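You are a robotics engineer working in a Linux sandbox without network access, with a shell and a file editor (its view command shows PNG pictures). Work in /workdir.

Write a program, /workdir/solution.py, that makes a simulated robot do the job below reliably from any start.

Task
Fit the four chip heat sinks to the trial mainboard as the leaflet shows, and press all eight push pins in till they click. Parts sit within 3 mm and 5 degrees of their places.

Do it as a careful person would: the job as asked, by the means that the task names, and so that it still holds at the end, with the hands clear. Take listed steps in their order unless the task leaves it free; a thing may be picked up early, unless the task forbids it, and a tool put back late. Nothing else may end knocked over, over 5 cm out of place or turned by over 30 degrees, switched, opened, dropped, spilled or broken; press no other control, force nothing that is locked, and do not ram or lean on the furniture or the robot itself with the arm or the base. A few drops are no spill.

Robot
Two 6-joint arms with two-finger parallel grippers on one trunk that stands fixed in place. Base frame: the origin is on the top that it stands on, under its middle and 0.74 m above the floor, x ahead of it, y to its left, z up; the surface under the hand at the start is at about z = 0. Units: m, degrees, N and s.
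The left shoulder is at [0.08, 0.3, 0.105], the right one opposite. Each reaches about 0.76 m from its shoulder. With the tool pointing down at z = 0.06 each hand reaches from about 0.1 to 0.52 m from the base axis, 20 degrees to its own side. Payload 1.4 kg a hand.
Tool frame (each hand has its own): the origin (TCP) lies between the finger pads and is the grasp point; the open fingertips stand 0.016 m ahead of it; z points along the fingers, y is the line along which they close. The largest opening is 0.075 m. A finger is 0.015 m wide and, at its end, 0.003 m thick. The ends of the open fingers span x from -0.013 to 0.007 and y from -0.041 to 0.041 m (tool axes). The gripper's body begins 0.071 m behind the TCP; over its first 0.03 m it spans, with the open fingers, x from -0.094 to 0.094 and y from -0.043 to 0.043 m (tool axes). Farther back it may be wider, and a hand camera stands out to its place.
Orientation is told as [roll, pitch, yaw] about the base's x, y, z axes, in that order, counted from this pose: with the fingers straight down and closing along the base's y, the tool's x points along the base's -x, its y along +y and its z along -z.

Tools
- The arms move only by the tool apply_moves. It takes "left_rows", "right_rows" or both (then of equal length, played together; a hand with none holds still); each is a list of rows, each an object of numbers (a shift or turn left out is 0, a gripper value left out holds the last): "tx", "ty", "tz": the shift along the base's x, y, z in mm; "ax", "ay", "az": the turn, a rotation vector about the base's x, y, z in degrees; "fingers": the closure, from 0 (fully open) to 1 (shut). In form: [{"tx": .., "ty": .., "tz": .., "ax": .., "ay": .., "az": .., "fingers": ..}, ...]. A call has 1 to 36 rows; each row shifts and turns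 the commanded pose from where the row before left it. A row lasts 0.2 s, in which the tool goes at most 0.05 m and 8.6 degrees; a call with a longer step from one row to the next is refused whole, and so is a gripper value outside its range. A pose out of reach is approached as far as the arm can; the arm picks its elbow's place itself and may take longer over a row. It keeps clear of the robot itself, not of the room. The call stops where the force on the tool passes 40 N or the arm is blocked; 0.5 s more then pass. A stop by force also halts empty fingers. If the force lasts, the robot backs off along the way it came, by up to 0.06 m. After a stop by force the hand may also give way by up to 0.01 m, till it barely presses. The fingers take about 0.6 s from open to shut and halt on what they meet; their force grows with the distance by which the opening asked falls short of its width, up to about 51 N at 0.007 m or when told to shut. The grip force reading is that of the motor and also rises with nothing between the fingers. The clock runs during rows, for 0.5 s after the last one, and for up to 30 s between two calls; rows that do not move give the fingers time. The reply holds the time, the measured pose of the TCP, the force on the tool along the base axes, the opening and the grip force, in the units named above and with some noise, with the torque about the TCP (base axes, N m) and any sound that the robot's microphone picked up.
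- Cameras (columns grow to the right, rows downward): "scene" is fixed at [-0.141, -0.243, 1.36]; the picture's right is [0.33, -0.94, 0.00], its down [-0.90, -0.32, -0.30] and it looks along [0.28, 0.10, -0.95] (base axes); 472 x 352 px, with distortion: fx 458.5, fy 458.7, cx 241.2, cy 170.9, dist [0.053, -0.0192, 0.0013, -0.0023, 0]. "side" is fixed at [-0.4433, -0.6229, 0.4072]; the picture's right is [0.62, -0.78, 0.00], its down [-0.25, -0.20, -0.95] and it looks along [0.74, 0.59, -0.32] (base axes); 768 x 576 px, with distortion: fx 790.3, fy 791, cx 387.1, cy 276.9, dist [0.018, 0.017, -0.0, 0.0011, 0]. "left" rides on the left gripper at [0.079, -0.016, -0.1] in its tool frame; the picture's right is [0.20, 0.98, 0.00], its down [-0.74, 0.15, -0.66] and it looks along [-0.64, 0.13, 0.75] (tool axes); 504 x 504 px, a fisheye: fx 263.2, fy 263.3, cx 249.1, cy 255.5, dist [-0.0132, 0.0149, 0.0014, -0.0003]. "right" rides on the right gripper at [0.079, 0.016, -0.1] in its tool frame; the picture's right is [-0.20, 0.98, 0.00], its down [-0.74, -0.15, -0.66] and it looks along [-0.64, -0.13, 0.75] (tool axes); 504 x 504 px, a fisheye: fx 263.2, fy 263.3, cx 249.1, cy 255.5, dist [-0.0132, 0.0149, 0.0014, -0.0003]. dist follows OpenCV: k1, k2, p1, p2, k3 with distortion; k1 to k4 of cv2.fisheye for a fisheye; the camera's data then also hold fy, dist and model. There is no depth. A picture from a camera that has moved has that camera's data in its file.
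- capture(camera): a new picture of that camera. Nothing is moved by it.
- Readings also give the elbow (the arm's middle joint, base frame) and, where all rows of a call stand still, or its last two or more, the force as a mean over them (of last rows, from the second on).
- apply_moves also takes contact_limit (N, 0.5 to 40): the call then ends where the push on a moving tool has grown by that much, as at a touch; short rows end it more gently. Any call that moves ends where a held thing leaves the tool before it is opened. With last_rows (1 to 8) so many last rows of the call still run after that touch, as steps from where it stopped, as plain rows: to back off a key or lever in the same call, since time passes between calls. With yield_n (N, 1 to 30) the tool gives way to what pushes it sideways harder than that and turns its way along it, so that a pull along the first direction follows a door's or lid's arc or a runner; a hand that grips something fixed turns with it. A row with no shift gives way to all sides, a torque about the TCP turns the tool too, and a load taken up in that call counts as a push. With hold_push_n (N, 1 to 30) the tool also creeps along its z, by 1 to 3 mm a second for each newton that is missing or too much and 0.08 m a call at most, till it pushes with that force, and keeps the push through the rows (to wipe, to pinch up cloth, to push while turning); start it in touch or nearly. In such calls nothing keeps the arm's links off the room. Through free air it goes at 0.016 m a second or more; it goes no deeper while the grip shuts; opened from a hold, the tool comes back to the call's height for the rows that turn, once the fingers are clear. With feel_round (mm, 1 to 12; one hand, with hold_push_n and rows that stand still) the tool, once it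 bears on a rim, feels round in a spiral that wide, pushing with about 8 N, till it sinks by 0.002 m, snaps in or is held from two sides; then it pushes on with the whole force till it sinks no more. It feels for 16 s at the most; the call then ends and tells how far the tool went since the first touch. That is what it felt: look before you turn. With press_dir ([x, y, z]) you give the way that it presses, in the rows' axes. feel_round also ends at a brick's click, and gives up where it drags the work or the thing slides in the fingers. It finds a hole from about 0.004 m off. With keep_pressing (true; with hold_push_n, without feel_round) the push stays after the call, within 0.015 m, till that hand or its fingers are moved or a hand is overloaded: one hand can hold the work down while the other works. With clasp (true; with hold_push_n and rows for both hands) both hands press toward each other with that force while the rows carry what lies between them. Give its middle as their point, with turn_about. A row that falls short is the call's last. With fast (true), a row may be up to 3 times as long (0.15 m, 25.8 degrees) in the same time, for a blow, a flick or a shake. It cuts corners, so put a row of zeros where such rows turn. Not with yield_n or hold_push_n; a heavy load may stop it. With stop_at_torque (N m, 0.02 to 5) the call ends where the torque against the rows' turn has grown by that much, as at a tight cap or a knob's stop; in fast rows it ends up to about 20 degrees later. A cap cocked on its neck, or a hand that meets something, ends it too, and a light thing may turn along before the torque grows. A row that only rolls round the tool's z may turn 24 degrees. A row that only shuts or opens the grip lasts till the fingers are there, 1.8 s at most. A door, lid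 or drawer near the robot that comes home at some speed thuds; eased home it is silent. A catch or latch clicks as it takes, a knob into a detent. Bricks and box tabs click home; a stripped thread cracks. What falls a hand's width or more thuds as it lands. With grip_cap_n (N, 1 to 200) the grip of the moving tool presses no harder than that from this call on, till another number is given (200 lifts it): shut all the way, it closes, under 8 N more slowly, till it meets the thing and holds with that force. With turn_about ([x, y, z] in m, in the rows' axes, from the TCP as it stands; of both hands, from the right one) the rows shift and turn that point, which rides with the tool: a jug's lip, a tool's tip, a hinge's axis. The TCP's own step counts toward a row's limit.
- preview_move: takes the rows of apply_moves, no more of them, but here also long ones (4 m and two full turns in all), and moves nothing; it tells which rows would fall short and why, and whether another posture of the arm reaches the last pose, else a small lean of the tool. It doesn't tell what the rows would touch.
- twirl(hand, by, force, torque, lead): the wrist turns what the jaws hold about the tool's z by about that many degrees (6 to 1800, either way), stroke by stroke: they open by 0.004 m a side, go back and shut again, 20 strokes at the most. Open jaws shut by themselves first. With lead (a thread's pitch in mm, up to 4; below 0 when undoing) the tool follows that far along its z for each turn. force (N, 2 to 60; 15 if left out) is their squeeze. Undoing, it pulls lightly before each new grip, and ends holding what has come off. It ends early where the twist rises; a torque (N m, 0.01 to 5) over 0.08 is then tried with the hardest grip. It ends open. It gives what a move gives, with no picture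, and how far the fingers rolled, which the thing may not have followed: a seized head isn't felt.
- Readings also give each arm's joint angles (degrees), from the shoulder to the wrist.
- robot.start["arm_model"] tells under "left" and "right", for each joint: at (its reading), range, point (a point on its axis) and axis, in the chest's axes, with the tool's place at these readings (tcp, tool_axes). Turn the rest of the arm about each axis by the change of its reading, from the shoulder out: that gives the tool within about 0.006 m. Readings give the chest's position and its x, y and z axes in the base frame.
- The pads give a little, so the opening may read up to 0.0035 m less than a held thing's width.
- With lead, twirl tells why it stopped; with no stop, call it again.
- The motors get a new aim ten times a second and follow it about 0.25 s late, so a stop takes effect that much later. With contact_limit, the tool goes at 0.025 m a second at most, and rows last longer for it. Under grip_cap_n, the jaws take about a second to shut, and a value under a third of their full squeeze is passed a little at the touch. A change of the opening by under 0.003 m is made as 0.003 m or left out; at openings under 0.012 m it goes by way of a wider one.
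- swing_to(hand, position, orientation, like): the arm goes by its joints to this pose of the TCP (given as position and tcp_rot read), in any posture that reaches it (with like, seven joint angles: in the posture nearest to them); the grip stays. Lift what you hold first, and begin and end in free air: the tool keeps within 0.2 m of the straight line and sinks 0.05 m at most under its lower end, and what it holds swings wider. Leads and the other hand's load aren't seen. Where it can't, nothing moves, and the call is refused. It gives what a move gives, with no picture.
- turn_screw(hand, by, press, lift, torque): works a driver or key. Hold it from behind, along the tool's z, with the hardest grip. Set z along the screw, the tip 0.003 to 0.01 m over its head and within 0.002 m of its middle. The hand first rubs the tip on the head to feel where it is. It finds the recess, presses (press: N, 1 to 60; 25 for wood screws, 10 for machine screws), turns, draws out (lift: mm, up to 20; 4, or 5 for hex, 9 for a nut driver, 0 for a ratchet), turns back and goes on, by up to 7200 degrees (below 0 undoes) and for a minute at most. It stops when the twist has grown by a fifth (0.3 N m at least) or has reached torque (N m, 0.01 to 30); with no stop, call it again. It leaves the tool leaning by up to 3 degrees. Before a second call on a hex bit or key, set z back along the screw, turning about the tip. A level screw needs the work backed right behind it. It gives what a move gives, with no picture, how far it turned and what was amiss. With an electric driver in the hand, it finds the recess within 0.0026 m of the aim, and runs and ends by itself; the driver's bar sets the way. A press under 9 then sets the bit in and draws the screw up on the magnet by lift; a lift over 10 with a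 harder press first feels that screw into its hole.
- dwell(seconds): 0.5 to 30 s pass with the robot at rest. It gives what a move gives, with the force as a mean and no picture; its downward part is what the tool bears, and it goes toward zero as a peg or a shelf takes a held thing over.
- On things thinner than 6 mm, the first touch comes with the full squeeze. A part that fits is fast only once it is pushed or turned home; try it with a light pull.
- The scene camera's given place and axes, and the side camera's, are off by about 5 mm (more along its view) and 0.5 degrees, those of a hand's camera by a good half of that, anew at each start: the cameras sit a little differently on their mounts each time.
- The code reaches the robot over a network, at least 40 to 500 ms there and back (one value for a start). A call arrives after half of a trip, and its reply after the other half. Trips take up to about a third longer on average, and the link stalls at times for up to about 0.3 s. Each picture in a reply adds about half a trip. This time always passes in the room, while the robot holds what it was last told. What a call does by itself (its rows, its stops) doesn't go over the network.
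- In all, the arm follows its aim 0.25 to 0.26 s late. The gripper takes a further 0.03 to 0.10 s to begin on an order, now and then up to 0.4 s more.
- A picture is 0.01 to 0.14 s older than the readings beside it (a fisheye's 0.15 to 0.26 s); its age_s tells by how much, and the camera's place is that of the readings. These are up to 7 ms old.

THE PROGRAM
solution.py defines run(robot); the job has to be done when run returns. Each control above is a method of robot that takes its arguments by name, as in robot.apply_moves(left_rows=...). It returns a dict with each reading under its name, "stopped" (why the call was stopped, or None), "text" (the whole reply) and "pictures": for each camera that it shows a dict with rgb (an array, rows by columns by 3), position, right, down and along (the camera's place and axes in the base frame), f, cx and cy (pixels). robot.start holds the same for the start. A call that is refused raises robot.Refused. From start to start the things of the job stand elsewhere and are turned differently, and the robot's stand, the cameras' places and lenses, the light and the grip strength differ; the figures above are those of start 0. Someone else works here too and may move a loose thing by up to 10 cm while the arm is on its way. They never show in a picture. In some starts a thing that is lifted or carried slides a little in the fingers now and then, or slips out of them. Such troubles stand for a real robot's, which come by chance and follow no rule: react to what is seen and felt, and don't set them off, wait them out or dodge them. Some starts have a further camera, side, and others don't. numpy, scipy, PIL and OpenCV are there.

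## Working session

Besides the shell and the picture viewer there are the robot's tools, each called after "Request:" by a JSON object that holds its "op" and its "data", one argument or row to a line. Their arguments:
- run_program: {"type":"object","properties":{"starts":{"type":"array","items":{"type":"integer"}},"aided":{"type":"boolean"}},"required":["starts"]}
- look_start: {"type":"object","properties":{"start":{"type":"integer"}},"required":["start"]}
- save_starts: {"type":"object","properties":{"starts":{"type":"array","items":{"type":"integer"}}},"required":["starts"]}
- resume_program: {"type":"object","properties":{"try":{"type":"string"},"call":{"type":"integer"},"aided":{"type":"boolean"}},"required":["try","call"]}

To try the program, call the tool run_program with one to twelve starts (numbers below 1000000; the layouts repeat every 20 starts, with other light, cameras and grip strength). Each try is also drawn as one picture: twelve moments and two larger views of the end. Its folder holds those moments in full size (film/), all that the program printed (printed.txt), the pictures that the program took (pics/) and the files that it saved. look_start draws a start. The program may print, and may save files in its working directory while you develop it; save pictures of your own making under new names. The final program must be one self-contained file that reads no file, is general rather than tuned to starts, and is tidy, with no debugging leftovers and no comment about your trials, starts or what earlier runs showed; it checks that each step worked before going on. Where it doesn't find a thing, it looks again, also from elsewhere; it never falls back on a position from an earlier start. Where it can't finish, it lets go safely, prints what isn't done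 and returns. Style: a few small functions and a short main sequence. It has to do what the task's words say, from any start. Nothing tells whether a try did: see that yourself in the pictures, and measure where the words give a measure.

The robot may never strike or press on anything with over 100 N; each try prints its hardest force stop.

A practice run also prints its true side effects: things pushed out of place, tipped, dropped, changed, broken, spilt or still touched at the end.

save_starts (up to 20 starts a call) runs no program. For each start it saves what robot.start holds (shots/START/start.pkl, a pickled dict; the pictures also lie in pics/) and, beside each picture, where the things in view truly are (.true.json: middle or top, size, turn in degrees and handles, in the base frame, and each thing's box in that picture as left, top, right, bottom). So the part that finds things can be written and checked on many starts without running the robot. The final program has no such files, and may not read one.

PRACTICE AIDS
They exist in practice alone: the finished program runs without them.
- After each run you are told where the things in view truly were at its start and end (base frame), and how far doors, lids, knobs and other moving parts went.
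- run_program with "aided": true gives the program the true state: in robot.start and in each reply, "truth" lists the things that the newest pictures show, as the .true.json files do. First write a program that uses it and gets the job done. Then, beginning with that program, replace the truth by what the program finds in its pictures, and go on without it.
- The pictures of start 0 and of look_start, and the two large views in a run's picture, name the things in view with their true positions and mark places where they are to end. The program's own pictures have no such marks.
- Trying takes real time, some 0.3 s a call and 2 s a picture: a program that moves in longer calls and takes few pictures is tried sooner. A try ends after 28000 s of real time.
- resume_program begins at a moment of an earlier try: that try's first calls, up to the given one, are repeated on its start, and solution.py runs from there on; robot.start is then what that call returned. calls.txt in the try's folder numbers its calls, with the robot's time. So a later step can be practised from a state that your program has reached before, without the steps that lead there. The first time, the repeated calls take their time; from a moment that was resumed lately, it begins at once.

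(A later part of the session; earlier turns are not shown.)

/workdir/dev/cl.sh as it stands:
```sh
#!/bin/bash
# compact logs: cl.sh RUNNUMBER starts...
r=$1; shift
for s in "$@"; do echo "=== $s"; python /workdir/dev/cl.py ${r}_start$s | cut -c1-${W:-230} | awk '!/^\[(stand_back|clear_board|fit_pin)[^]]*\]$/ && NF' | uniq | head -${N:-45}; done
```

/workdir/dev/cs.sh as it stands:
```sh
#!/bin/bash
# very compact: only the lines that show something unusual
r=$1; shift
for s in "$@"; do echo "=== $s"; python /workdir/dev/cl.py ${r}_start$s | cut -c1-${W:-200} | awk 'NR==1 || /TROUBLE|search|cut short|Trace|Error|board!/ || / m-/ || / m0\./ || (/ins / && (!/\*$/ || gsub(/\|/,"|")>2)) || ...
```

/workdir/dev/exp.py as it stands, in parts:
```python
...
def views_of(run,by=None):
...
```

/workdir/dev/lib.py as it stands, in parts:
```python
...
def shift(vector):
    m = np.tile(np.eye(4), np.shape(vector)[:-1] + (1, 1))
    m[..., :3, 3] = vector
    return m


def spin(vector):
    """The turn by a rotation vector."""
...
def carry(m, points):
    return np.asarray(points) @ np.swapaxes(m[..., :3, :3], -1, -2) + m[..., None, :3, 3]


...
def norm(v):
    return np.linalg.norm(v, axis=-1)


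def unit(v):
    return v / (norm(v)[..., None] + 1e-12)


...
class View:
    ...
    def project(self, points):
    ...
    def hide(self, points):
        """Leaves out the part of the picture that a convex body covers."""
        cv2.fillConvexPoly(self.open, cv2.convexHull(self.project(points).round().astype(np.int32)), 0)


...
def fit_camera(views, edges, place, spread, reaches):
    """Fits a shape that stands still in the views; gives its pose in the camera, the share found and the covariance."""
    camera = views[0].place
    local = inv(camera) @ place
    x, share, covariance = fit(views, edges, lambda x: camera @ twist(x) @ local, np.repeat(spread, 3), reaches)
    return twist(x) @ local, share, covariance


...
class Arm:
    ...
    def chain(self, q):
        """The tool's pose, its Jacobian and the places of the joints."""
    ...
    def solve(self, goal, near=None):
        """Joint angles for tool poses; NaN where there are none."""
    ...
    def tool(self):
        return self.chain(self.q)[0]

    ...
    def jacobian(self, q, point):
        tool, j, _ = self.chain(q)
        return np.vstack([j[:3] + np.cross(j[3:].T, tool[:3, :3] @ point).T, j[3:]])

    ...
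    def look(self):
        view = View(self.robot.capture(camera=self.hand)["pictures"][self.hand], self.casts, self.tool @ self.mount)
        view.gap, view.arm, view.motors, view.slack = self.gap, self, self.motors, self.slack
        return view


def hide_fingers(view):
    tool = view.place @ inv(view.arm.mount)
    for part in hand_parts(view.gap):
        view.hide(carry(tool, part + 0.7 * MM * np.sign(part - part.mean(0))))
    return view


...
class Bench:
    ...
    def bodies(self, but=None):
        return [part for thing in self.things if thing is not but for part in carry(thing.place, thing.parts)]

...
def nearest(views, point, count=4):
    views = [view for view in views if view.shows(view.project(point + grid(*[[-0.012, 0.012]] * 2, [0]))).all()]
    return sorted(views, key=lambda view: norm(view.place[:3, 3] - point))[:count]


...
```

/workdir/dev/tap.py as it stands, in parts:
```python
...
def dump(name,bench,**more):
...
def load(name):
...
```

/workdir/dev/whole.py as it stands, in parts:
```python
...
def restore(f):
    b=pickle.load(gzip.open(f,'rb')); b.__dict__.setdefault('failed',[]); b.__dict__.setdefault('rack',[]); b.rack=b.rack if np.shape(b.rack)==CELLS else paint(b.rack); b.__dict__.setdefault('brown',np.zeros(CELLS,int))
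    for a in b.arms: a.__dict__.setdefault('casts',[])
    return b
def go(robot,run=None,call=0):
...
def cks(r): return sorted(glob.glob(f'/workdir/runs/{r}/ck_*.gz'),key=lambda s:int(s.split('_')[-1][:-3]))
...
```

```bash
cd /workdir; dev/cs.sh 060 54 55 56; W=260 N=40 dev/cl.sh 060 57
```

```text
=== 54
 A4 rms0.61/10 rms0.65/20 A9 rack0.59 Fpin:0.91 Fpin:0.90 Fpin:0.89 Fpin:0.88 Fpin:0.86 Fpin:0.81 Fpin:0.84
TROUBLE the black part is no longer where it was
search ['black'] [ 0.39 0.17 -0. ] Fblack:0.46
 pick black l #90 m3.4 @302,187,1 s0.85/0.65 d-1.3,0.5,-2.5 h49:1.6,19.0 seat m3.3 ih0.87(-1.7,-3.7,-2°) |L4.8 ih0.79(2.3,2.8,3°) |L-2.0 ok0.63(0.2,-0.5,-0.3,0°)
 pick gold r #84 m3.2 @165,73,1 s0.78/0.79 h39:1.4,20.8 seat m3.3 ih0.70(0.5,-0.5,-0°) |L3.1 ih0.90(-0.2,0.7,0°) |L-1.8 ok0.83(-0.1,0.5,0.0,0°)
  ins m3.3 @46,-27 e98 board!0.34 |10.3 |10.4 |10.4 |10.7 |6.8 3.9 2.1/14N 1.1/16N -1.4/20N -7.0/24N*
picks: 17 sinks: 4 inserts: 8
=== 55
 rms0.53/10 rms0.70/20 rack0.58 Fpin:0.93 Fpin:0.93 Fpin:0.91 Fpin:0.89 Fpin:0.88 Fpin:0.86 Fpin:0.83 Fblack:0.79 Fgold:0.74 Fblue:0.37 Fsilver:0.50
search ['pin'] None Fpin:0.75
TROUBLE the gold part is no longer where it was
search ['gold'] [0.16 0.32 0. ] Fgold:0.48
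 pick pin r #136 m-1.3 @316,-457,6 s0.82/0.74
TROUBLE the right arm cannot go straight there
search ['pin'] [ 0.32 -0.46 0.01]
search ['pin'] None Fpin:0.76
 pick pin r #136 m-2.3 @316,-457,5 s0.97/0.84
TROUBLE the right arm cannot go straight there
search ['pin'] [ 0.32 -0.46 0.01]
search ['pin'] None
 pick pin r #136 m-1.8 @317,-456,7 s0.88/0.72
TROUBLE the right arm cannot go straight there
search ['pin'] [ 0.32 -0.46 0.01]
search ['pin'] None
TROUBLE no more pins are in sight
search ['pin'] [ 0.32 -0.46 0.01] Fpin:0.76
 pick pin r #484 m0.2 @317,-457,6 s0.30/0.41 moved-0,12
TROUBLE the pin part is no longer where it was
picks: 20 sinks: 4 inserts: 7
=== 56
 rms0.71/10 rms0.69/20 rack0.58 Fpin:0.93 Fpin:0.92 Fpin:0.91 Fpin:0.88 Fpin:0.88 Fpin:0.87 Fpin:0.85 Fpin:0.84 Fblack:0.60 Fgold:0.74 Fblue:0.37 Fsilver:0.40
 pick gold l #192 m3.2 @322,379,0 s0.88/0.89 h39:0.8,19.1 seat m3.2 ih0.82(-0.2,0.8,-1°) |L1.9 ih0.85(-0.1,-0.3,0°) |L-1.9 ok0.87(-0.1,-0.2,0.6,0°)
  ins m3.3 @-40,-12 e127 |6.4 4.5 3.2/14N 1.9/18N -2.5/20N -4.3/22N ih1.00(-0.9,-0.9,4°) P33°(-0.3,8.9)
  ins m3.3 @-40,-12 e129 |6.4 5.2/12N 3.9/15N 2.7/19N -2.2/20N ih1.00(-0.2,-0.0,2°) P35°(-0.5,8.9)
  ins m3.3 @-40,-12 e131 |6.5 4.7 4.0/15N 0.6/18N -3.0/20N ih1.00(-0.0,-0.1,2°) P37°(-0.5,8.8)
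  ins m3.3 @-40,-12 e132 |5.7 4.3/12N 3.3/12N 0.1/17N -3.0/20N
TROUBLE the pin does not go in
search ['pin'] [ 0.24 -0.04 0.01] Fpin:0.89
picks: 16 sinks: 4 inserts: 12
=== 57
 rms0.53/10 rms0.62/20 rack0.67 Fpin:0.89 Fpin:0.89 Fpin:0.86 Fpin:0.86 Fpin:0.86 Fpin:0.83 Fpin:0.94 Fblack:0.59 Fgold:0.69 Fblue:0.68 Fsilver:0.50
search ['pin'] None
closer pin 0.475 0.251 [261.82 37.65 14.3 ]
 pick pin l #490 m0.3 @309,-35,16 s1.00/0.90 h30:0.6,12.5 SET m2.9 @100,-70
 pick black l #198 m3.4 @116,52,0 s0.90/0.66 d-1.1,0.3,-2.8 h49:0.5,18.8 seat m3.3 ih0.74(-2.2,-2.9,-2°) |L1.6 ih0.76(0.1,-1.6,-1°) |L3.4 ih0.70(-0.5,-0.9,-3°) |L5.7 ih0.80(1.9,3.6,3°) |L-0.1 ok0.77(0.1,-0.6,-0.2,0°)
 pick gold l #192 m3.2 @391,180,1 s0.90/0.87 h39:-0.4,20.2 seat m3.3 ih0.70(-0.0,0.1,1°) |L18.3 ih0.76(0.3,-0.5,2°) |(0.9,-1.1)L19.2 ih0.76(-0.1,0.3,0°) |(0.5,-1.2)L19.2 ih0.75(-0.1,-0.6,-0°) |(1.6,0.2)L19.6 ih0.83(0.0,0.1,-0°) |(0.7,-1.4)L19.3 ih0.79(-0.3,0.4
TROUBLE the gold sink does not go down between its guides
[stand_back 418] SET m3.7 @135,70
search ['pin', 'gold'] [0.13 0.07 0. ]
closer pin 0.464 0 [-37.29 37.02 9.91]
closer pin 0.547 0 [359.86 -19.25 18.22]
closer pin 0.414 0 [-51.98 39.92 -3.69] Fgold:0.73
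search ['pin'] None
closer pin 0.534 0.306 [262.82 -90.87 13.11]
 pick gold l #192 m3.2 @132,73,2 s0.81/0.87 d-1.0,1.2,-1.7 h39:-0.9,18.9 seat m2.7 ih0.76(-0.2,-0.4,-1°) |(2.4,1.3)L13.6 ih0.73(0.8,-2.8,4°) |(0.4,-0.8)L14.5 ih0.80(-0.1,-2.2,1°) |(0.8,-1.2)L14.8 ih0.77(1.8,-0.7,8°) |(2.6,-2.8)L14.0 ih0.72(2.1,1.3,12°) |(1.3,-
TROUBLE the gold sink does not go down between its guides
[stand_back 669] SET m2.6 @415,210
search ['pin', 'gold'] [0.42 0.21 0. ]
closer pin 0.5 0.074 [363.44 -34.11 14.38]
closer pin 0.494 0.368 [259.07 104.28 20.01]
closer pin 0.374 0.085 [432.69 -54.77 7.02]
closer pin 0.375 0.133 [345.85 316.24 8.59] Fgold:0.69
search ['pin'] None
closer pin 0.498 0.291 [261.67 37.28 11.19]
 pick gold l #192 m3.1 @408,214,-0 s0.90/0.80 h39:1.2,19.4 seat m3.3 ih0.75(-0.6,0.1,-1°) |L18.3 ih0.74(-1.0,1.4,0°) |(0.1,-1.0)L16.3 ih0.73(0.9,-1.0,2°) |L17.6 ih0.78(1.7,-0.7,4°) |(1.0,-0.1)L21.1 ih0.73(-2.4,1.4,-5°) |(1.1,-1.0)L17.0 ih0.67(-0.1,0.5,-0°) |L1
TROUBLE the gold sink does not go down between its guides
[stand_back 934] SET m3.7 @135,70 d-0.5,2.3,-0.9
search ['pin', 'gold'] [ 0.13 0.07 -0. ]
closer pin 0.55 0.505 [ 43.69 -144.1 6.09]
closer pin 0.467 0.092 [ 167.65 -171.71 5.46]
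closer pin 0.423 0 [-28.38 -0.51 7.74]
closer pin 0.507 0.132 [312.02 86.64 15.96]
closer pin 0.502 0.297 [262.58 -8.77 14.35]
closer pin 0.469 0.265 [255.14 98.01 12.02] Fgold:0.68
search ['pin'] None
 pick gold l #192 m3.2 @131,74,2 s0.90/0.82 d-0.8,0.2,-2.0 h39:-0.0,19.1 seat m3.2 ih0.71(0.2,-0.4,2°) |L18.0 ih0.75(0.1,-0.3,2°) |(-1.0,0.6)L17.1 ih0.75(1.2,-1.1,4°) |(-1.8,0.4)L16.0 ih0.72(1.1,-0.5,4°) |L14.6 ih0.74(0.9,-1.8,5°) |(-0.5,-1.3)L10.6 ih0.57(2.4,
TROUBLE the gold sink does not go down between its guides
[stand_back 1210] SET m3.7 @135,-0 d0.5,-3.8,3.9
search ['pin', 'gold'] [ 0.14 -0. 0.01]
closer pin 0.52 0.769 [ 167.43 -167.51 3.38]
```

```bash
cd /workdir && cat dev/t21.py dev/t27.py; python - <<'E'
import sys; sys.path+=['/workdir/dev','/workdir']
from whole import *
vs=list(views_of('runs/060_start57'))
p=np.array([0.356,-0.027,0.018])
out=[]
sel=[v for v in vs if 'look_closer' in v.r['by'] and norm(v.place[:3,3]-p)<0.22][:3]+nearest([v for v in vs[:40]],p,5)
for v in sel:
    uv=v.project(p).astype(int); r=int(0.04*263/norm(v.place[:3,3]-p))
    c=cv2.getRectSubPix(v.rgb.astype(np.float32),(2*r,2*r),tuple(map(float,uv)))
    out.append(cv2.resize(c,(300,300),interpolation=cv2.INTER_CUBIC).clip(0,255)[...,::-1]); print(v.r['n'],v.r['by'],norm(v.place[:3,3]-p).round(2))
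cv2.imwrite('o.png',np.vstack([np.hstack(out[:4]),np.hstack(out[4:8])]))
print([t for v in vs[:30] for t in v.r['truth'] or [] if norm(np.array(t['centre'])-p)<0.01][:1])
E
```

```text
import sys; sys.path+=['/workdir/dev','/workdir']
from whole import *; from t1 import *
run,a,z=sys.argv[1],int(sys.argv[2]),int(sys.argv[3])
ims=[]
for v in views_of('/workdir/runs/'+run):
    if a<=v.r['n']<=z:
        im=v.lens['rgb'][...,::-1].copy(); cv2.putText(im,f"{v.r['n']} {v.r['by'][0]}",(5,20),0,0.6,(0,255,255),2); ims.append(im)
n=int(sys.argv[4]) if len(sys.argv)>4 else 3
ims+=[0*ims[0]]*(-len(ims)%n)
cv2.imwrite('o.png',cv2.resize(np.vstack([np.hstack(ims[k:k+n]) for k in range(0,len(ims),n)]),None,fx=3/n if n>3 else 1,fy=3/n if n>3 else 1,interpolation=cv2.INTER_AREA))
import sys; sys.path+=['/workdir/dev','/workdir']
from whole import *; from t1 import *
run,ck,a,z=sys.argv[1],sys.argv[2],int(sys.argv[3]),int(sys.argv[4]); p=np.array(list(map(float,sys.argv[5:8])))*MM
b=restore(f'/workdir/runs/{run}/ck_{ck}.gz'); t=min(b.things,key=lambda t:norm(t.place[:3,3]-p)); print(t.place[:3,3]/MM,t.place[:3,2],t.merit, np.vstack(b.rack).min(0)/MM,np.vstack(b.rack).max(0)/MM)
vs=[v for v in views_of('/workdir/runs/'+run) if a<=v.r['n']<=z]
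ims=[]
for v in nearest(vs,p,12):
    im=overlay(t,v,90,4); cv2.putText(im,f"{v.r['n']} {v.r['by'][0]} {(v.place[:3,3]/MM).round()}",(5,20),0,0.5,(0,255,255),1); ims.append(im)
ims+=[0*ims[0]]*(-len(ims)%4)
cv2.imwrite('o.png',np.vstack([np.hstack(ims[k:k+4]) for k in range(0,len(ims),4)]))
224 ['close_views', 'look_closer', 'find_things'] 0.19
228 ['close_views', 'look_closer', 'find_things'] 0.16
232 ['close_views', 'look_closer', 'find_things'] 0.17
30 ['close_views', 'calibrate', 'look_round'] 0.17
69 ['close_views', 'calibrate', 'look_round'] 0.19
34 ['close_views', 'calibrate', 'look_round'] 0.21
73 ['close_views', 'calibrate', 'look_round'] 0.22
22 ['close_views', 'calibrate', 'look_round'] 0.22
[{'name': 'push pin', 'centre': [0.356, -0.027, 0.018], 'size': [0.01, 0.01, 0.032], 'yaw': -137.0, 'tilt': 0, 'foot_top_z': [0.002, 0.034]}][ WARN:0@8.926] global loadsave.cpp:1063 imwrite_ Unsupported depth image for selected encoder is fallbacked to CV_8U.
```

View /workdir/o.png

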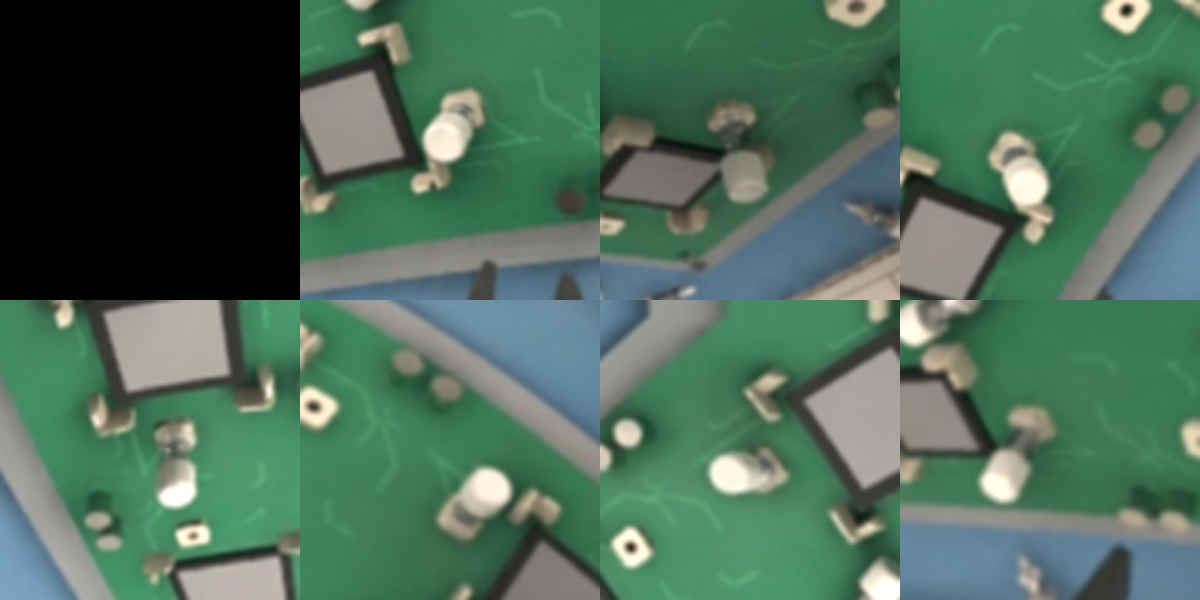

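```bash
cd /workdir && ls shots | tr '\n' ' '; python - <<'E'
import json,glob,numpy as np
for s in sorted(glob.glob('shots/*'),key=lambda s:int(s.split('/')[-1])):
    ts={}
    for f in glob.glob(s+'/pics/*.true.json')+glob.glob(s+'/*.true.json'):
        d=json.load(open(f)); d=d if isinstance(d,list) else d.get('things',d)
        for t in d:
            if 'pin' in t['name']: ts[tuple(t['centre'])]=t
    print(s.split('/')[-1],len(ts),[(t['centre'],t['tilt']) for t in ts.values() if abs(t['tilt']-90)>12 or t['centre'][2]>0.006])
E
```

```text
0 1 10 11 12 13 14 15 16 17 18 19 2 3 4 5 6 7 8 9 0 8 [([0.268, -0.121, 0.011], 85), ([0.452, -0.029, 0.011], 85)]
1 8 []
2 7 []
3 8 [([0.343, -0.11, 0.015], 85)]
4 8 [([0.292, 0.012, 0.01], 111)]
5 8 [([0.46, 0.185, 0.011], 85)]
6 8 [([0.357, 0.075, 0.005], 75)]
7 8 [([0.403, 0.094, 0.011], 85), ([0.324, -0.044, 0.007], 99)]
8 7 [([0.372, 0.044, 0.015], 85)]
9 8 [([0.436, -0.142, 0.007], 100)]
10 8 [([0.467, 0.011, 0.008], 62), ([0.283, -0.023, 0.015], 85)]
11 8 []
12 8 [([0.419, -0.392, 0.007], 100)]
13 8 [([0.257, -0.122, 0.01], 78), ([0.39, -0.182, 0.011], 85)]
14 8 [([0.388, -0.192, 0.008], 100), ([0.257, -0.087, 0.01], 111)]
15 8 [([0.27, 0.041, 0.012], 92)]
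16 8 []
17 8 [([0.313, -0.03, 0.015], 85), ([0.356, -0.027, 0.018], 0)]
18 8 [([0.268, 0.09, 0.011], 85)]
19 8 [([0.306, -0.175, 0.011], 85)]
```

```bash
cd /workdir && python - <<'E' 2>&1 | grep -v WARN
import sys; sys.path+=['/workdir/dev','/workdir']
from whole import *
vs=list(views_of('runs/060_start55'))
p=np.array([0.331,-0.459,0.004])
out=[]
sel=[v for v in vs if 'look_at' in v.r['by'] and norm(v.place[:3,3]-p)<0.25][:4]+nearest([v for v in vs if 'survey' in v.r['by']],p,4)
for v in sel:
    uv=v.project(p).astype(int); r=int(0.07*263/norm(v.place[:3,3]-p))
    c=cv2.getRectSubPix(v.rgb.astype(np.float32),(2*r,2*r),tuple(map(float,uv)))
    out.append(cv2.resize(c,(300,300),interpolation=cv2.INTER_CUBIC).clip(0,255)[...,::-1]); print(v.r['n'],v.r['by'][0],(v.place[:3,3]/MM).round())
cv2.imwrite('o.png',np.vstack([np.hstack(out[:4]),np.hstack(out[4:8])]))
print([t for v in vs[:40] for t in v.r['truth'] or [] if norm(np.array(t['centre'])-p)<0.2 and t['name']=='carton'][:1])
E
grep -n "pick pin right 136\|pick pin right 484" -A4 runs/060_start55/log.txt | cut -c1-140 | head -30; grep -n "stopped" runs/060_start55/tap.txt | head -5 | cut -c1-300; ls runs/060_start55/ck_* | sed 's/.*ck_//;s/.gz//' | sort -n | tr '\n' ' '
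```

```text
656 look_at [ 350. -282.  150.]
725 look_at [ 363. -276.  152.]
808 look_at [ 210. -405.  196.]
933 look_at [ 210. -405.  196.]
1147 survey [ 373. -427.  196.]
943 survey [ 276. -514.  196.]
1048 survey [ 282. -520.  208.]
147 survey [ 364. -341.  208.]
[{'name': 'carton', 'centre': [0.48, -0.555, 0.045], 'size': [0.34, 0.18, 0.09], 'yaw': 0.0, 'tilt': 0, 'foot_top_z': [0.0, 0.09]}]
259:pick pin right 136 -1.349 [ 315.96 -456.72    5.99]
260-  spot 0.818 0.738 [ 0.87 -0.41 -0.02 -0.01 -0.38  0.85]
261-TROUBLE the right arm cannot go straight there
262-== stand_back call 809 cpu 137
263-anchor False [-0.7  -0.9   5.5  -0.56  0.29 -0.53]
--
283:pick pin right 136 -2.323 [ 316.42 -456.75    5.32]
284-  spot 0.97 0.842 [-0.03 -0.36  0.41 -1.11 -2.11  0.84]
285-TROUBLE the right arm cannot go straight there
286-== stand_back call 934 cpu 165
287-anchor False [ 0.5  -1.1   4.6  -0.65  0.27 -0.93]
--
302:pick pin right 136 -1.803 [ 316.86 -455.96    6.7 ]
303-  spot 0.879 0.722 [-0.69 -0.88  0.19 10.44 -2.48  0.01]
304-TROUBLE the right arm cannot go straight there
305-== stand_back call 1039 cpu 187
306-anchor False [ 2.   -1.5   4.2  -0.46 -0.27 -0.94]
--
334:pick pin right 484 0.245 [ 316.69 -456.51    5.55]
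335-  spot 0.303 0.405 [-0.01 12.07  1.14  4.49 -5.45 10.18]
336-TROUBLE the pin part is no longer where it was
337-== stand_back call 1158 cpu 214
809:809 apply_moves {'right_rows': 15} stopped in row 11 (right hand): the force on the tool passed its limit at 40 N (the readings are from after the stop); the commanded pose is now the measured one [0.3181, -0.4585, 0.1027] [-2.2, 1.1, 2.3] 0.0149 0.1 ['stops so far: 1, the hardest at 40 N', 'sto
934:934 apply_moves {'right_rows': 15} stopped in row 11 (right hand): the force on the tool passed its limit at 40 N (the readings are from after the stop); the commanded pose is now the measured one [0.3197, -0.4612, 0.1032] [-1.8, 1.9, 1.2] 0.0152 0.3 ['stops so far: 2, the hardest at 40 N', 'sto
1039:1039 apply_moves {'right_rows': 15} stopped in row 12 (right hand): the force on the tool passed its limit at 45 N (the readings are from after the stop); the commanded pose is now the measured one [0.3147, -0.4537, 0.1031] [-2.1, 4.1, 4.7] 0.0146 0.1 ['stops so far: 3, the hardest at 45 N', 's
221 245 272 276 288 334 360 389 439 490 541 595 650 719 800 809 928 934 1032 1039 1140 1152 1158 
```

View /workdir/o.png

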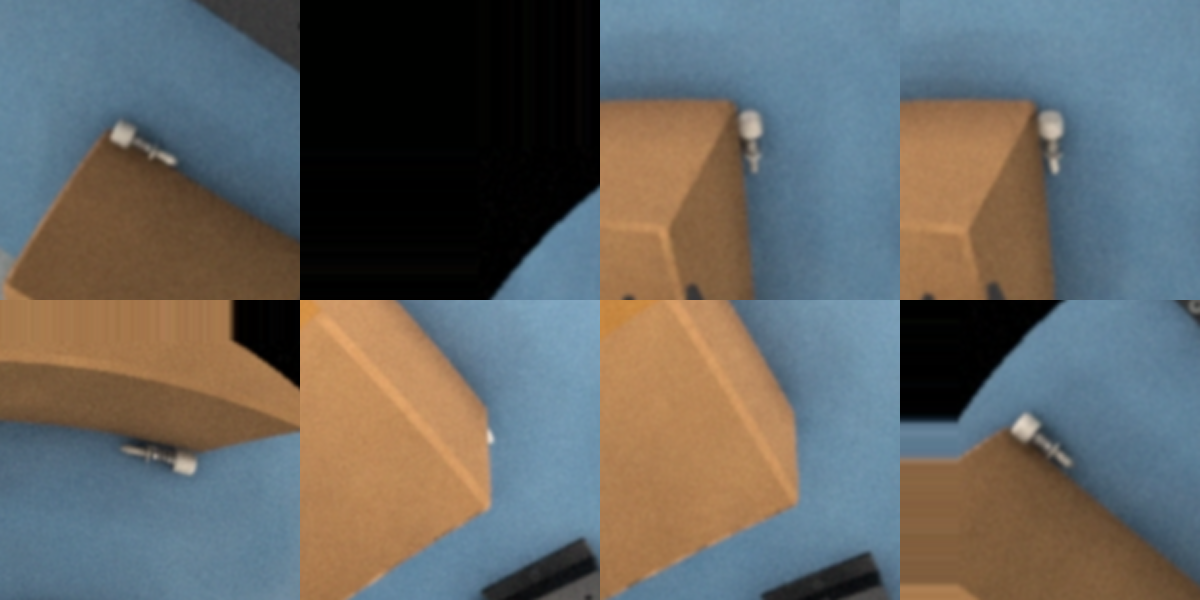

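```bash
cd /workdir && grep -n "^insert" runs/060_start56/log.txt | cut -c1-120; awk '/^insert/{n++} n>=7 && n<=8' runs/060_start56/log.txt | grep "press\|lined\|board" | cut -c1-120 | head -18;  python - <<'E'
import glob,re,collections,numpy as np
num=lambda l:[float(x) for x in re.findall(r'-?\d+\.?\d*(?:e-?\d+)?',l)]
C=collections.defaultdict(list)
for f in glob.glob('runs/05[3-7]*/log.txt')+glob.glob('runs/060*/log.txt'):
    k=0
    for l in open(f):
        w=l.split()
        if not w: continue
        if w[0]=='insert': e=num(l)[5]
        if w[0]=='lined': k=0
        if w[0]=='press':
            k+=1; n=num(l)
            if n[6]: C[k].append((n[2],n[5],np.hypot(n[0],n[1]),e))
for k in sorted(C): a=np.array(C[k]); print(k,len(a),'z',np.percentile(a[:,0],[5,50,95]).round(1),'F',np.percentile(a[:,1],[5,50,95]).round(1),'lat',np.percentile(a[:,2],[50,95]).round(1),'elbow',np.percentile(a[:,3],[5,50,95]).round())
E
```

```text
88:insert 2.213 [31. 96.] [  1.62  11.19 103.22  66.18  61.87 -88.6 ]
104:insert 2.6 [49. 20.] [ 24.23   7.57 107.69  43.81 102.05  29.16]
120:insert 2.6 [-44.  95.] [ 13.94 -22.8  135.35  39.72  92.48   5.54]
146:insert 2.6 [-40.  33.] [ 30.33 -14.68 129.56  40.76 103.1   27.18]
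163:insert 3.007 [ 46. -27.] [ 48.47  57.31  32.69  68.58  75.49 -30.71]
180:insert 3.456 [ 38. -93.] [ 43.73  41.13  61.34  60.98  72.62 -43.17]
206:insert 3.3 [-40. -12.] [ 28.58  -9.33 127.18  37.38  74.43 -28.11]
217:insert 3.3 [-40. -12.] [ 25.67 -10.36 129.22  36.02  67.86 -36.91]
227:insert 3.3 [-40. -12.] [ 24.88 -11.35 130.59  34.54  66.52 -37.14]
237:insert 3.3 [-40. -12.] [ 24.04 -12.27 131.93  33.03  65.06 -37.32]
267:insert 3.3 [-40. -12.] [ 31.22 -10.77 126.38  37.81  82.62 -12.16]
292:insert 3.3 [-40. -96.] [ 38.45   5.47 112.53  43.    65.83 -47.51]
  board 0.706 [-0.68 -0.59  0.19  0.11  0.1  -0.08]
  lined True [ 0.29 -0.05 12.9 ]
  press [ 0.04 -0.94  6.36] [3.7, 0.5, 3.2] 0 [-0.24 -0.2  -0.14]
  press [-0.24  0.26  4.48] [-0.3, 0.5, 10.1] 0 [-0.02 -0.22  0.14]
  press [-1.26  0.84  3.2 ] [-0.2, -0.9, 13.5] 0 [ 0.09 -0.01  0.15]
  press [-3.1   1.49  1.92] [-0.1, -0.3, 17.6] 0 [0.26 0.28 0.08]
  press [-6.23  2.85 -2.51] [0.0, -2.2, 19.5] 0 [ 0.66  1.16 -0.09]
  press [-7.66  2.99 -4.28] [-1.6, -0.9, 22.2] 0 [ 0.65  1.45 -0.16]
  board 0.485 [ 0.07 -0.24 -0.25 -0.03 -0.02 -0.04]
  lined True [ 0.13 -0.14 14.15]
  press [-0.89 -0.19  6.43] [0.4, 1.0, 7.5] 0 [0.12 0.44 0.01]
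  press [-2.08  0.54  5.23] [-0.9, -0.3, 11.7] 0 [ 0.13  0.34 -0.1 ]
  press [-3.    0.93  3.91] [-1.9, -0.1, 14.7] 0 [ 0.16  0.47 -0.03]
  press [-4.55  1.79  2.67] [-0.6, -0.3, 18.9] 0 [ 0.33  0.71 -0.12]
  press [-8.03  3.22 -2.2 ] [-0.7, 0.1, 20.3] 0 [0.62 1.64 0.19]
3 29 z [-2.1 -1.   0.3] F [ 9.1 11.4 13.2] lat [2.7 3.8] elbow [ 62.  94. 131.]
4 53 z [-4.  -2.2 -0.7] F [14.3 15.7 17.1] lat [3.8 5. ] elbow [ 38.  91. 130.]
5 1 z [-4.8 -4.8 -4.8] F [20. 20. 20.] lat [5.3 5.3] elbow [60. 60. 60.]
6 5 z [-6.8 -5.6 -3.5] F [23.  23.8 25. ] lat [6.8 8. ] elbow [74. 92. 99.]
```

```bash
cd /workdir && cat > dev/t30.py <<'E'
import sys; sys.path+=['/workdir/dev','/workdir']
from whole import *
import re
num=lambda l:[float(x) for x in re.findall(r'-?\d+\.?\d*(?:e-?\d+)?',l)]
rows=[]
for d in sum([sorted(glob.glob(f'runs/{a}*')) for a in sys.argv[1:]],[]):
    r=d.split('/')[1]
    if not cks(r): continue
    b=restore(cks(r)[0]); arm=None
    for l in open(d+'/log.txt'):
        w=l.split()
        if not w: continue
        n=num(l)
        if w[0]=='pick': arm=b.arms[w[2]=='right']
        if w[0]=='pin': held=shift(np.array(n[2:5])*MM)@spin(n[1]*DEG*Y); sl=n[1]
        if w[0]=='insert' and arm:
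            q=np.radians(n[3:9]); q=arm.solve(shift(-0.04*Z)@arm.chain(q)[0],q); tool=arm.chain(q)[0]; hole=n[1:3]
            J=arm.jacobian(q,carry(held,[POINT*Z])[0]); Jh=arm.jacobian(q,held[:3,3])
            ex=unit(tool[:3,0]*[1,1,0]); ey=np.cross(Z,ex); rad=unit((tool[:3,3]-arm.pivots[0])*[1,1,0])
        if w[0]=='lined' and arm: cur=[]; rows.append((r,cur))
        if w[0]=='press' and arm:
            F=np.array([0,0,n[5]]); o=np.array(n[:3])+(J[:3]@(SAG*(J[:3].T@F)))/MM
            cur.append((o@ex,o@ey,o@rad,o[2],n[5],n[6],q[2]/DEG,ex@rad,sl,*hole))
rows=[(r,np.array(c)) for r,c in rows if len(c)>2]
f=lambda c:' '.join(f'({x[0]:.1f},{x[1]:.1f},{x[3]:.1f};{x[4]:.0f})' for x in c)
if __name__=='__main__':
  for r,c in rows:
    if len(c)>4 or not c[-1,5]: print(r[4:],f'e{c[0,6]:.0f} xr{c[0,7]:.1f} s{c[0,8]:.0f}',f(c),'*'*int(c[-1,5]))
  for k in (3,4):
    a=np.array([c for r,c in rows if len(c)==k and c[-1,5]]); print(k,len(a)); print(np.c_[a.mean(0)[:,:5],a.std(0)[:,:5]].round(1))
E
python dev/t30.py 055 057 060
```

```text
start46 e68 xr-1.0 s28 (-1.9,0.6,8.3;6) (-1.4,0.9,6.7;8) (-2.1,-0.3,7.4;12) (-2.4,-0.1,8.0;16) (-2.3,-0.0,5.4;20) *
start47 e136 xr-1.0 s30 (-1.9,0.8,10.4;6) (-2.4,1.5,8.2;10) (-2.2,1.9,8.2;13) (-2.5,2.2,7.9;18) 
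start47 e139 xr-1.0 s33 (-2.4,1.1,8.9;8) (-2.6,2.2,9.1;12) (-2.2,2.3,8.6;14) (-1.2,2.3,6.2;17) 
start47 e55 xr-1.0 s25 (-2.1,0.0,10.4;5) (-2.3,0.2,7.8;8) (-2.9,0.3,9.1;13) (-2.7,-0.4,8.9;17) (-2.7,-0.4,8.5;19) 
start49 e117 xr-0.9 s30 (-2.1,1.2,7.3;6) (-2.2,3.5,7.5;10) (-1.3,3.9,6.8;12) (-0.8,5.2,7.2;16) 
start49 e119 xr-0.9 s32 (-1.5,1.1,7.9;6) (-1.5,3.6,8.4;11) (-1.4,4.5,8.1;13) 
start50 e89 xr-0.6 s29 (-1.9,-2.0,8.7;7) (-1.2,-1.9,7.0;9) (-1.8,-3.4,7.8;15) (-1.4,-3.0,7.6;17) (-0.7,-1.3,5.9;20) (-0.6,-2.1,3.1;24) *
start50 e80 xr-0.5 s33 (-0.7,-2.4,9.3;7) (-0.1,-2.5,7.9;9) (0.1,-3.5,8.7;13) (0.1,-4.1,9.3;17) (0.6,-2.9,7.7;20) (2.9,-4.7,5.0;25) *
start50 e106 xr0.0 s33 (0.7,1.7,9.4;5) (1.0,1.9,6.9;9) (0.4,2.7,6.9;13) (0.3,3.9,6.8;17) (0.0,4.6,6.8;21) (0.3,3.2,2.5;23) *
start51 e54 xr-0.8 s34 (-2.2,2.1,11.0;4) (-2.5,1.9,11.0;7) (-2.6,2.7,12.1;12) (-3.5,3.5,14.3;19) (-2.8,3.0,13.4;21) (-5.1,1.7,8.6;3) 
start54 e99 xr-0.5 s33 (-1.2,1.7,9.2;4) (0.3,3.2,7.2;9) (-0.4,3.8,7.5;13) (0.1,3.2,6.8;17) (0.2,4.4,7.4;21) (1.7,2.9,2.7;23) *
start54 e104 xr-0.6 s36 (-0.9,-1.7,8.6;5) (-0.5,-3.5,7.8;10) (0.1,-3.8,7.2;14) (0.1,-4.0,7.2;16) (0.4,-3.5,6.4;20) (0.7,-3.3,2.0;24) *
start56 e134 xr-0.9 s29 (-2.0,-0.1,7.4;3) (-3.2,-1.7,7.9;10) (-3.4,-1.7,7.7;14) (-3.3,-1.1,7.8;18) (-1.3,0.6,4.0;20) (-1.4,1.3,3.2;22) 
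start56 e136 xr-0.8 s33 (-2.3,-0.8,9.0;8) (-2.5,-0.9,9.3;12) (-2.8,-0.8,9.0;15) (-2.8,-0.7,9.2;19) (-0.6,1.7,4.8;20) 
start56 e138 xr-0.8 s35 (-1.3,-1.0,8.8;6) (-1.3,-1.5,8.3;10) (-2.4,-1.6,9.2;15) (-1.5,-0.5,6.8;18) (-0.0,1.4,4.2;20) 
start56 e139 xr-0.8 s37 (-1.4,-1.4,8.8;9) (-2.2,-1.1,8.7;12) (-1.1,0.1,7.8;12) (-1.1,0.3,6.3;17) (-0.2,1.4,4.4;20) 
3 28
[[-1.2 -0.6  1.8  8.3  5.7  0.9  1.   0.6  1.   1.1]
 [-1.6 -0.8  2.5  7.6  9.9  1.1  1.6  0.6  0.9  1. ]
 [-0.7 -0.3  1.6  3.2 11.4  1.   1.5  0.8  1.1  1.3]]
4 52
[[-1.3 -0.1  1.8  8.4  5.7  0.7  1.3  0.5  0.9  1.1]
 [-1.3 -0.2  2.2  7.3  9.2  0.9  1.8  0.5  0.8  1.2]
 [-1.4 -0.1  2.6  7.2 12.9  1.2  2.2  0.7  0.9  0.9]
 [-0.9 -0.   2.   3.7 15.7  1.1  2.1  0.7  1.   1. ]]
```

```bash
cd /workdir && cat dev/tap.py | head -30; grep -n "^==" runs/060_start56/log.txt | sed -n '12,16p'; awk '$1>=655 && $1<=712' runs/060_start56/tap.txt | grep -n "contact_limit\|capture\|heard\|snap" | cut -c1-220 | head -30; grep -h "snap\|heard" runs/060_start56/tap.txt | cut -c1-250 | head -3
```

```text
import pickle, time, numpy as np
np.set_printoptions(precision=2,suppress=True,linewidth=170)
class Tap:
    """Wraps the robot; keeps the truth and counts calls."""
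    def __init__(s,robot):
        s.robot=robot; s.start=robot.start; s.Refused=robot.Refused; s.n=0; s.truth=[]; s.log=open('tap.txt','w'); s.t0=time.time()
        s.note(robot.start)
    def note(s,r):
        t=r.get('truth')
        if t is not None:
            s.last=t['things'] if isinstance(t,dict) else t; s.truth.append((s.n,s.last))
    def __getattr__(s,name):
        def call(**k):
            r=getattr(s.robot,name)(**k); s.n+=1; s.note(r)
            extra=[l for l in r.get('text','').split('\n') if l and not any(l.startswith(a) for a in ('left_','right_','chest','clock')) and 'joints allow' not in l]
            h='left' if 'left_rows' in k else 'right'
            print(s.n,name,{a:(len(b) if a.endswith('rows') and isinstance(b,list) else b) for a,b in k.items()},r.get('stopped'),r.get(h+'_position'),r.get(h+'_force'),r.get(h+'_finger_gap'),r.get(h+'_grasp_force'),extra if name!='capture' else '',file=s.log,flush=True)
            return r
        return call
def dump(name,bench,**more):
    for k in more.values():
        if isinstance(k,list):
            for v in k:
                if hasattr(v,'open'): v.open=np.packbits(v.open,axis=1)
    keep=[bench.robot]+[a.robot for a in bench.arms]
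    bench.robot=None
    for a in bench.arms: a.robot=None
    vs=[v for k in more.values() if isinstance(k,list) for v in k if hasattr(v,'rgb')]; rg=[v.rgb for v in vs]
    for v in vs: v.rgb=None
    for v,_,_ in bench.sightings: v.rgb=v.rgb
188:== fit_pin call 615 cpu 114
246:== stand_back call 738 cpu 122
253:== clear_board call 767 cpu 130
254:== fit_sink black call 767 cpu 130
255:== fit_sink gold call 767 cpu 130
9:663 apply_moves {'right_rows': 3, 'contact_limit': 30} None [0.3044, -0.0294, 0.1181] [-0.4, 0.6, 1.1] 0.0598 0.1 []
10:664 apply_moves {'right_rows': 3, 'contact_limit': 30} None [0.3046, -0.0302, 0.118] [3.0, 2.0, 0.6] 0.0598 0.3 []
11:665 apply_moves {'right_rows': 3, 'contact_limit': 30} None [0.305, -0.032, 0.1163] [0.2, 2.8, 2.7] 0.0598 0.0 []
12:666 apply_moves {'right_rows': 3, 'contact_limit': 30} None [0.3037, -0.0373, 0.1114] [3.2, 2.4, 0.7] 0.0598 0.5 []
13:667 apply_moves {'right_rows': 3, 'contact_limit': 30} None [0.3024, -0.0408, 0.1085] [2.9, 1.9, 1.1] 0.0598 0.1 []
14:668 apply_moves {'right_rows': 3, 'contact_limit': 30} None [0.2988, -0.0452, 0.1053] [1.8, 2.7, 0.8] 0.0598 0.2 []
22:676 capture {'camera': 'left'} None None None None None 
26:680 capture {'camera': 'left'} None None None None None 
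30:684 apply_moves {'left_rows': 3, 'contact_limit': 25} None [0.3155, 0.1329, 0.0562] [3.7, 0.5, 3.2] 0.0086 54.1 []
31:685 apply_moves {'left_rows': 3, 'contact_limit': 25} None [0.3153, 0.1342, 0.0541] [-0.3, 0.5, 10.1] 0.0086 54.2 []
32:686 apply_moves {'left_rows': 3, 'contact_limit': 25} None [0.3144, 0.1347, 0.0527] [-0.2, -0.9, 13.5] 0.0086 54.1 []
33:687 apply_moves {'left_rows': 3, 'contact_limit': 25} None [0.3124, 0.1349, 0.0514] [-0.1, -0.3, 17.6] 0.0086 54.2 []
34:688 apply_moves {'left_rows': 3, 'contact_limit': 25} None [0.3103, 0.1367, 0.0466] [0.0, -2.2, 19.5] 0.0086 54.3 []
35:689 apply_moves {'left_rows': 3, 'contact_limit': 25} None [0.3094, 0.1371, 0.0448] [-1.6, -0.9, 22.2] 0.0086 54.3 []
40:694 capture {'camera': 'left'} None None None None None 
44:698 capture {'camera': 'left'} None None None None None 
47:701 apply_moves {'left_rows': 3, 'contact_limit': 25} None [0.3159, 0.1358, 0.0538] [0.4, 1.0, 7.5] 0.0086 54.0 []
48:702 apply_moves {'left_rows': 3, 'contact_limit': 25} None [0.3155, 0.1378, 0.0526] [-0.9, -0.3, 11.7] 0.0086 54.0 []
49:703 apply_moves {'left_rows': 3, 'contact_limit': 25} None [0.3145, 0.138, 0.0513] [-1.9, -0.1, 14.7] 0.0086 54.0 []
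50:704 apply_moves {'left_rows': 3, 'contact_limit': 25} None [0.3129, 0.1387, 0.0498] [-0.6, -0.3, 18.9] 0.0086 53.3 []
51:705 apply_moves {'left_rows': 3, 'contact_limit': 25} None [0.3096, 0.1392, 0.0446] [-0.7, 0.1, 20.3] 0.0086 53.7 []
56:710 capture {'camera': 'left'} None None None None None 
321 apply_moves {'left_rows': 3, 'contact_limit': 25} None [0.3899, 0.2549, 0.0409] [1.5, 0.6, 8.7] 0.0086 54.5 ['heard: snap']
373 apply_moves {'left_rows': 3, 'contact_limit': 25} None [0.4003, 0.1612, 0.0473] [2.3, -0.9, 14.6] 0.0083 54.0 ['heard: snap']
427 apply_moves {'left_rows': 3, 'contact_limit': 25} None [0.3059, 0.2448, 0.0478] [0.7, 0.0, 14.5] 0.0083 53.8 ['heard: snap']
```

```bash
cd /workdir && cat > dev/t31.py <<'E'
import sys; sys.path+=['/workdir/dev','/workdir']
import whole; from whole import *
B=[]
ip=lib.insert_pin
def insert_pin(bench,arm,holes): B[:]=[bench]; return ip(bench,arm,holes)
lib.insert_pin=insert_pin
def shot(arm,tag,goal,point):
    v=hide_fingers(arm.look()); b=B[0]
    for part in b.bodies()+list(carry(arm.tool@arm.load.held,arm.load.parts)): v.hide(part)
    seen,share,_=fit_camera([v],board_edges,b.board,(6*MM,1.5*DEG),(20,14,10,5,3,2))
    true=b.board@inv(seen)@inv(arm.mount)
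    pickle.dump(dict(tag=tag,hand=arm.hand,q=arm.q,tool=arm.tool,true=true,share=share,goal=goal,point=point,F=arm.reply[arm.hand+'_force'],T=arm.reply[arm.hand+'_ft_torque'],clicks=arm.clicks,aim=arm.aim,told=arm.told,held=arm.load.held),open('press.pkl','ab'))
pr=Arm.press; pp=lib.press_pin; ON=[]
def press(arm,goal,point,force,*a):
    if ON and force<3: shot(arm,0,goal,point)
    pr(arm,goal,point,force,*a)
    if ON: shot(arm,force,goal,point)
Arm.press=press
def press_pin(arm,goal,point):
    ON[:]=[1]; r=pp(arm,goal,point); ON[:]=[]; return r
lib.press_pin=press_pin
E
cat > solution.py <<'E'
import sys; sys.path.insert(0,'/workdir/dev')
import t31, whole
def run(robot): whole.go(robot,'060_start56',CALL)
E
grep "^== fit_pin" runs/060_start56/log.txt | head -1; sed -i "s/CALL/$(grep '^== fit_pin' runs/060_start56/log.txt | head -1 | awk '{print $4}')/" solution.py; cat solution.py
```

```text
== fit_pin call 277 cpu 87
import sys; sys.path.insert(0,'/workdir/dev')
import t31, whole
def run(robot): whole.go(robot,'060_start56',277)
```

Request:
{"op": "resume_program", "data": {
  "try": "060_start56",
  "call": 277
}}

```text
start 56: the program ran to its end; ended at 1368 s after 515 calls; force stops 0; side effects: none; picture: runs/061_start56/film.png
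truly, at the start (base frame, m): chip heat sink middle [0.181, 0.208, 0.013], turned -127.0 degrees; chip heat sink middle [0.325, 0.382, 0.009], turned -138.0 degrees; chip heat sink middle [0.368, 0.54, 0.012], turned 171.0 degrees; chip heat sink middle [0.205, 0.426, 0.008], turned -3.0 degrees; push pin middle [0.264, -0.193, 0.004], turned -123.0 degrees; push pin middle [0.213, -0.044, 0.004], turned 132.0 degrees; push pin middle [0.516, -0.082, 0.004], turned -37.0 degrees; push pin middle [0.228, 0.239, 0.004], turned 174.0 degrees; push pin middle [0.21, 0.011, 0.004], turned 102.0 degrees; push pin middle [0.442, -0.092, 0.004], turned 56.0 degrees; push pin middle [0.344, 0.005, 0.004], turned -103.0 degrees; carton middle [0.48, -0.355, 0.045], turned 0.0 degrees; trial mainboard leaflet middle [0.625, 0.176, 0.133], turned -91.0 degrees; carton middle [0.48, 0.675, 0.045], turned 0.0 degrees
truly, at the end (base frame, m): chip heat sink middle [0.4, 0.208, 0.026], turned 90.0 degrees; chip heat sink middle [0.402, 0.09, 0.022], turned 90.0 degrees; chip heat sink middle [0.318, 0.214, 0.025], turned 90.0 degrees; chip heat sink middle [0.32, 0.096, 0.021], turned -90.0 degrees; push pin middle [0.406, 0.123, 0.021], turned -144.0 degrees; push pin middle [0.409, 0.17, 0.021], turned -157.0 degrees; push pin middle [0.32, 0.138, 0.021], turned 136.0 degrees; push pin middle [0.316, 0.245, 0.021], turned 67.0 degrees; push pin middle [0.391, 0.246, 0.022], turned -172.0 degrees; push pin middle [0.32, 0.183, 0.021], turned 164.0 degrees; push pin middle [0.32, 0.054, 0.021], turned -38.0 degrees; carton middle [0.48, 0.675, 0.045], turned 0.0 degrees; carton middle [0.48, -0.355, 0.045], turned 0.0 degrees
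0 troubles; All four sinks are seated and all eight pins have clicked.
```

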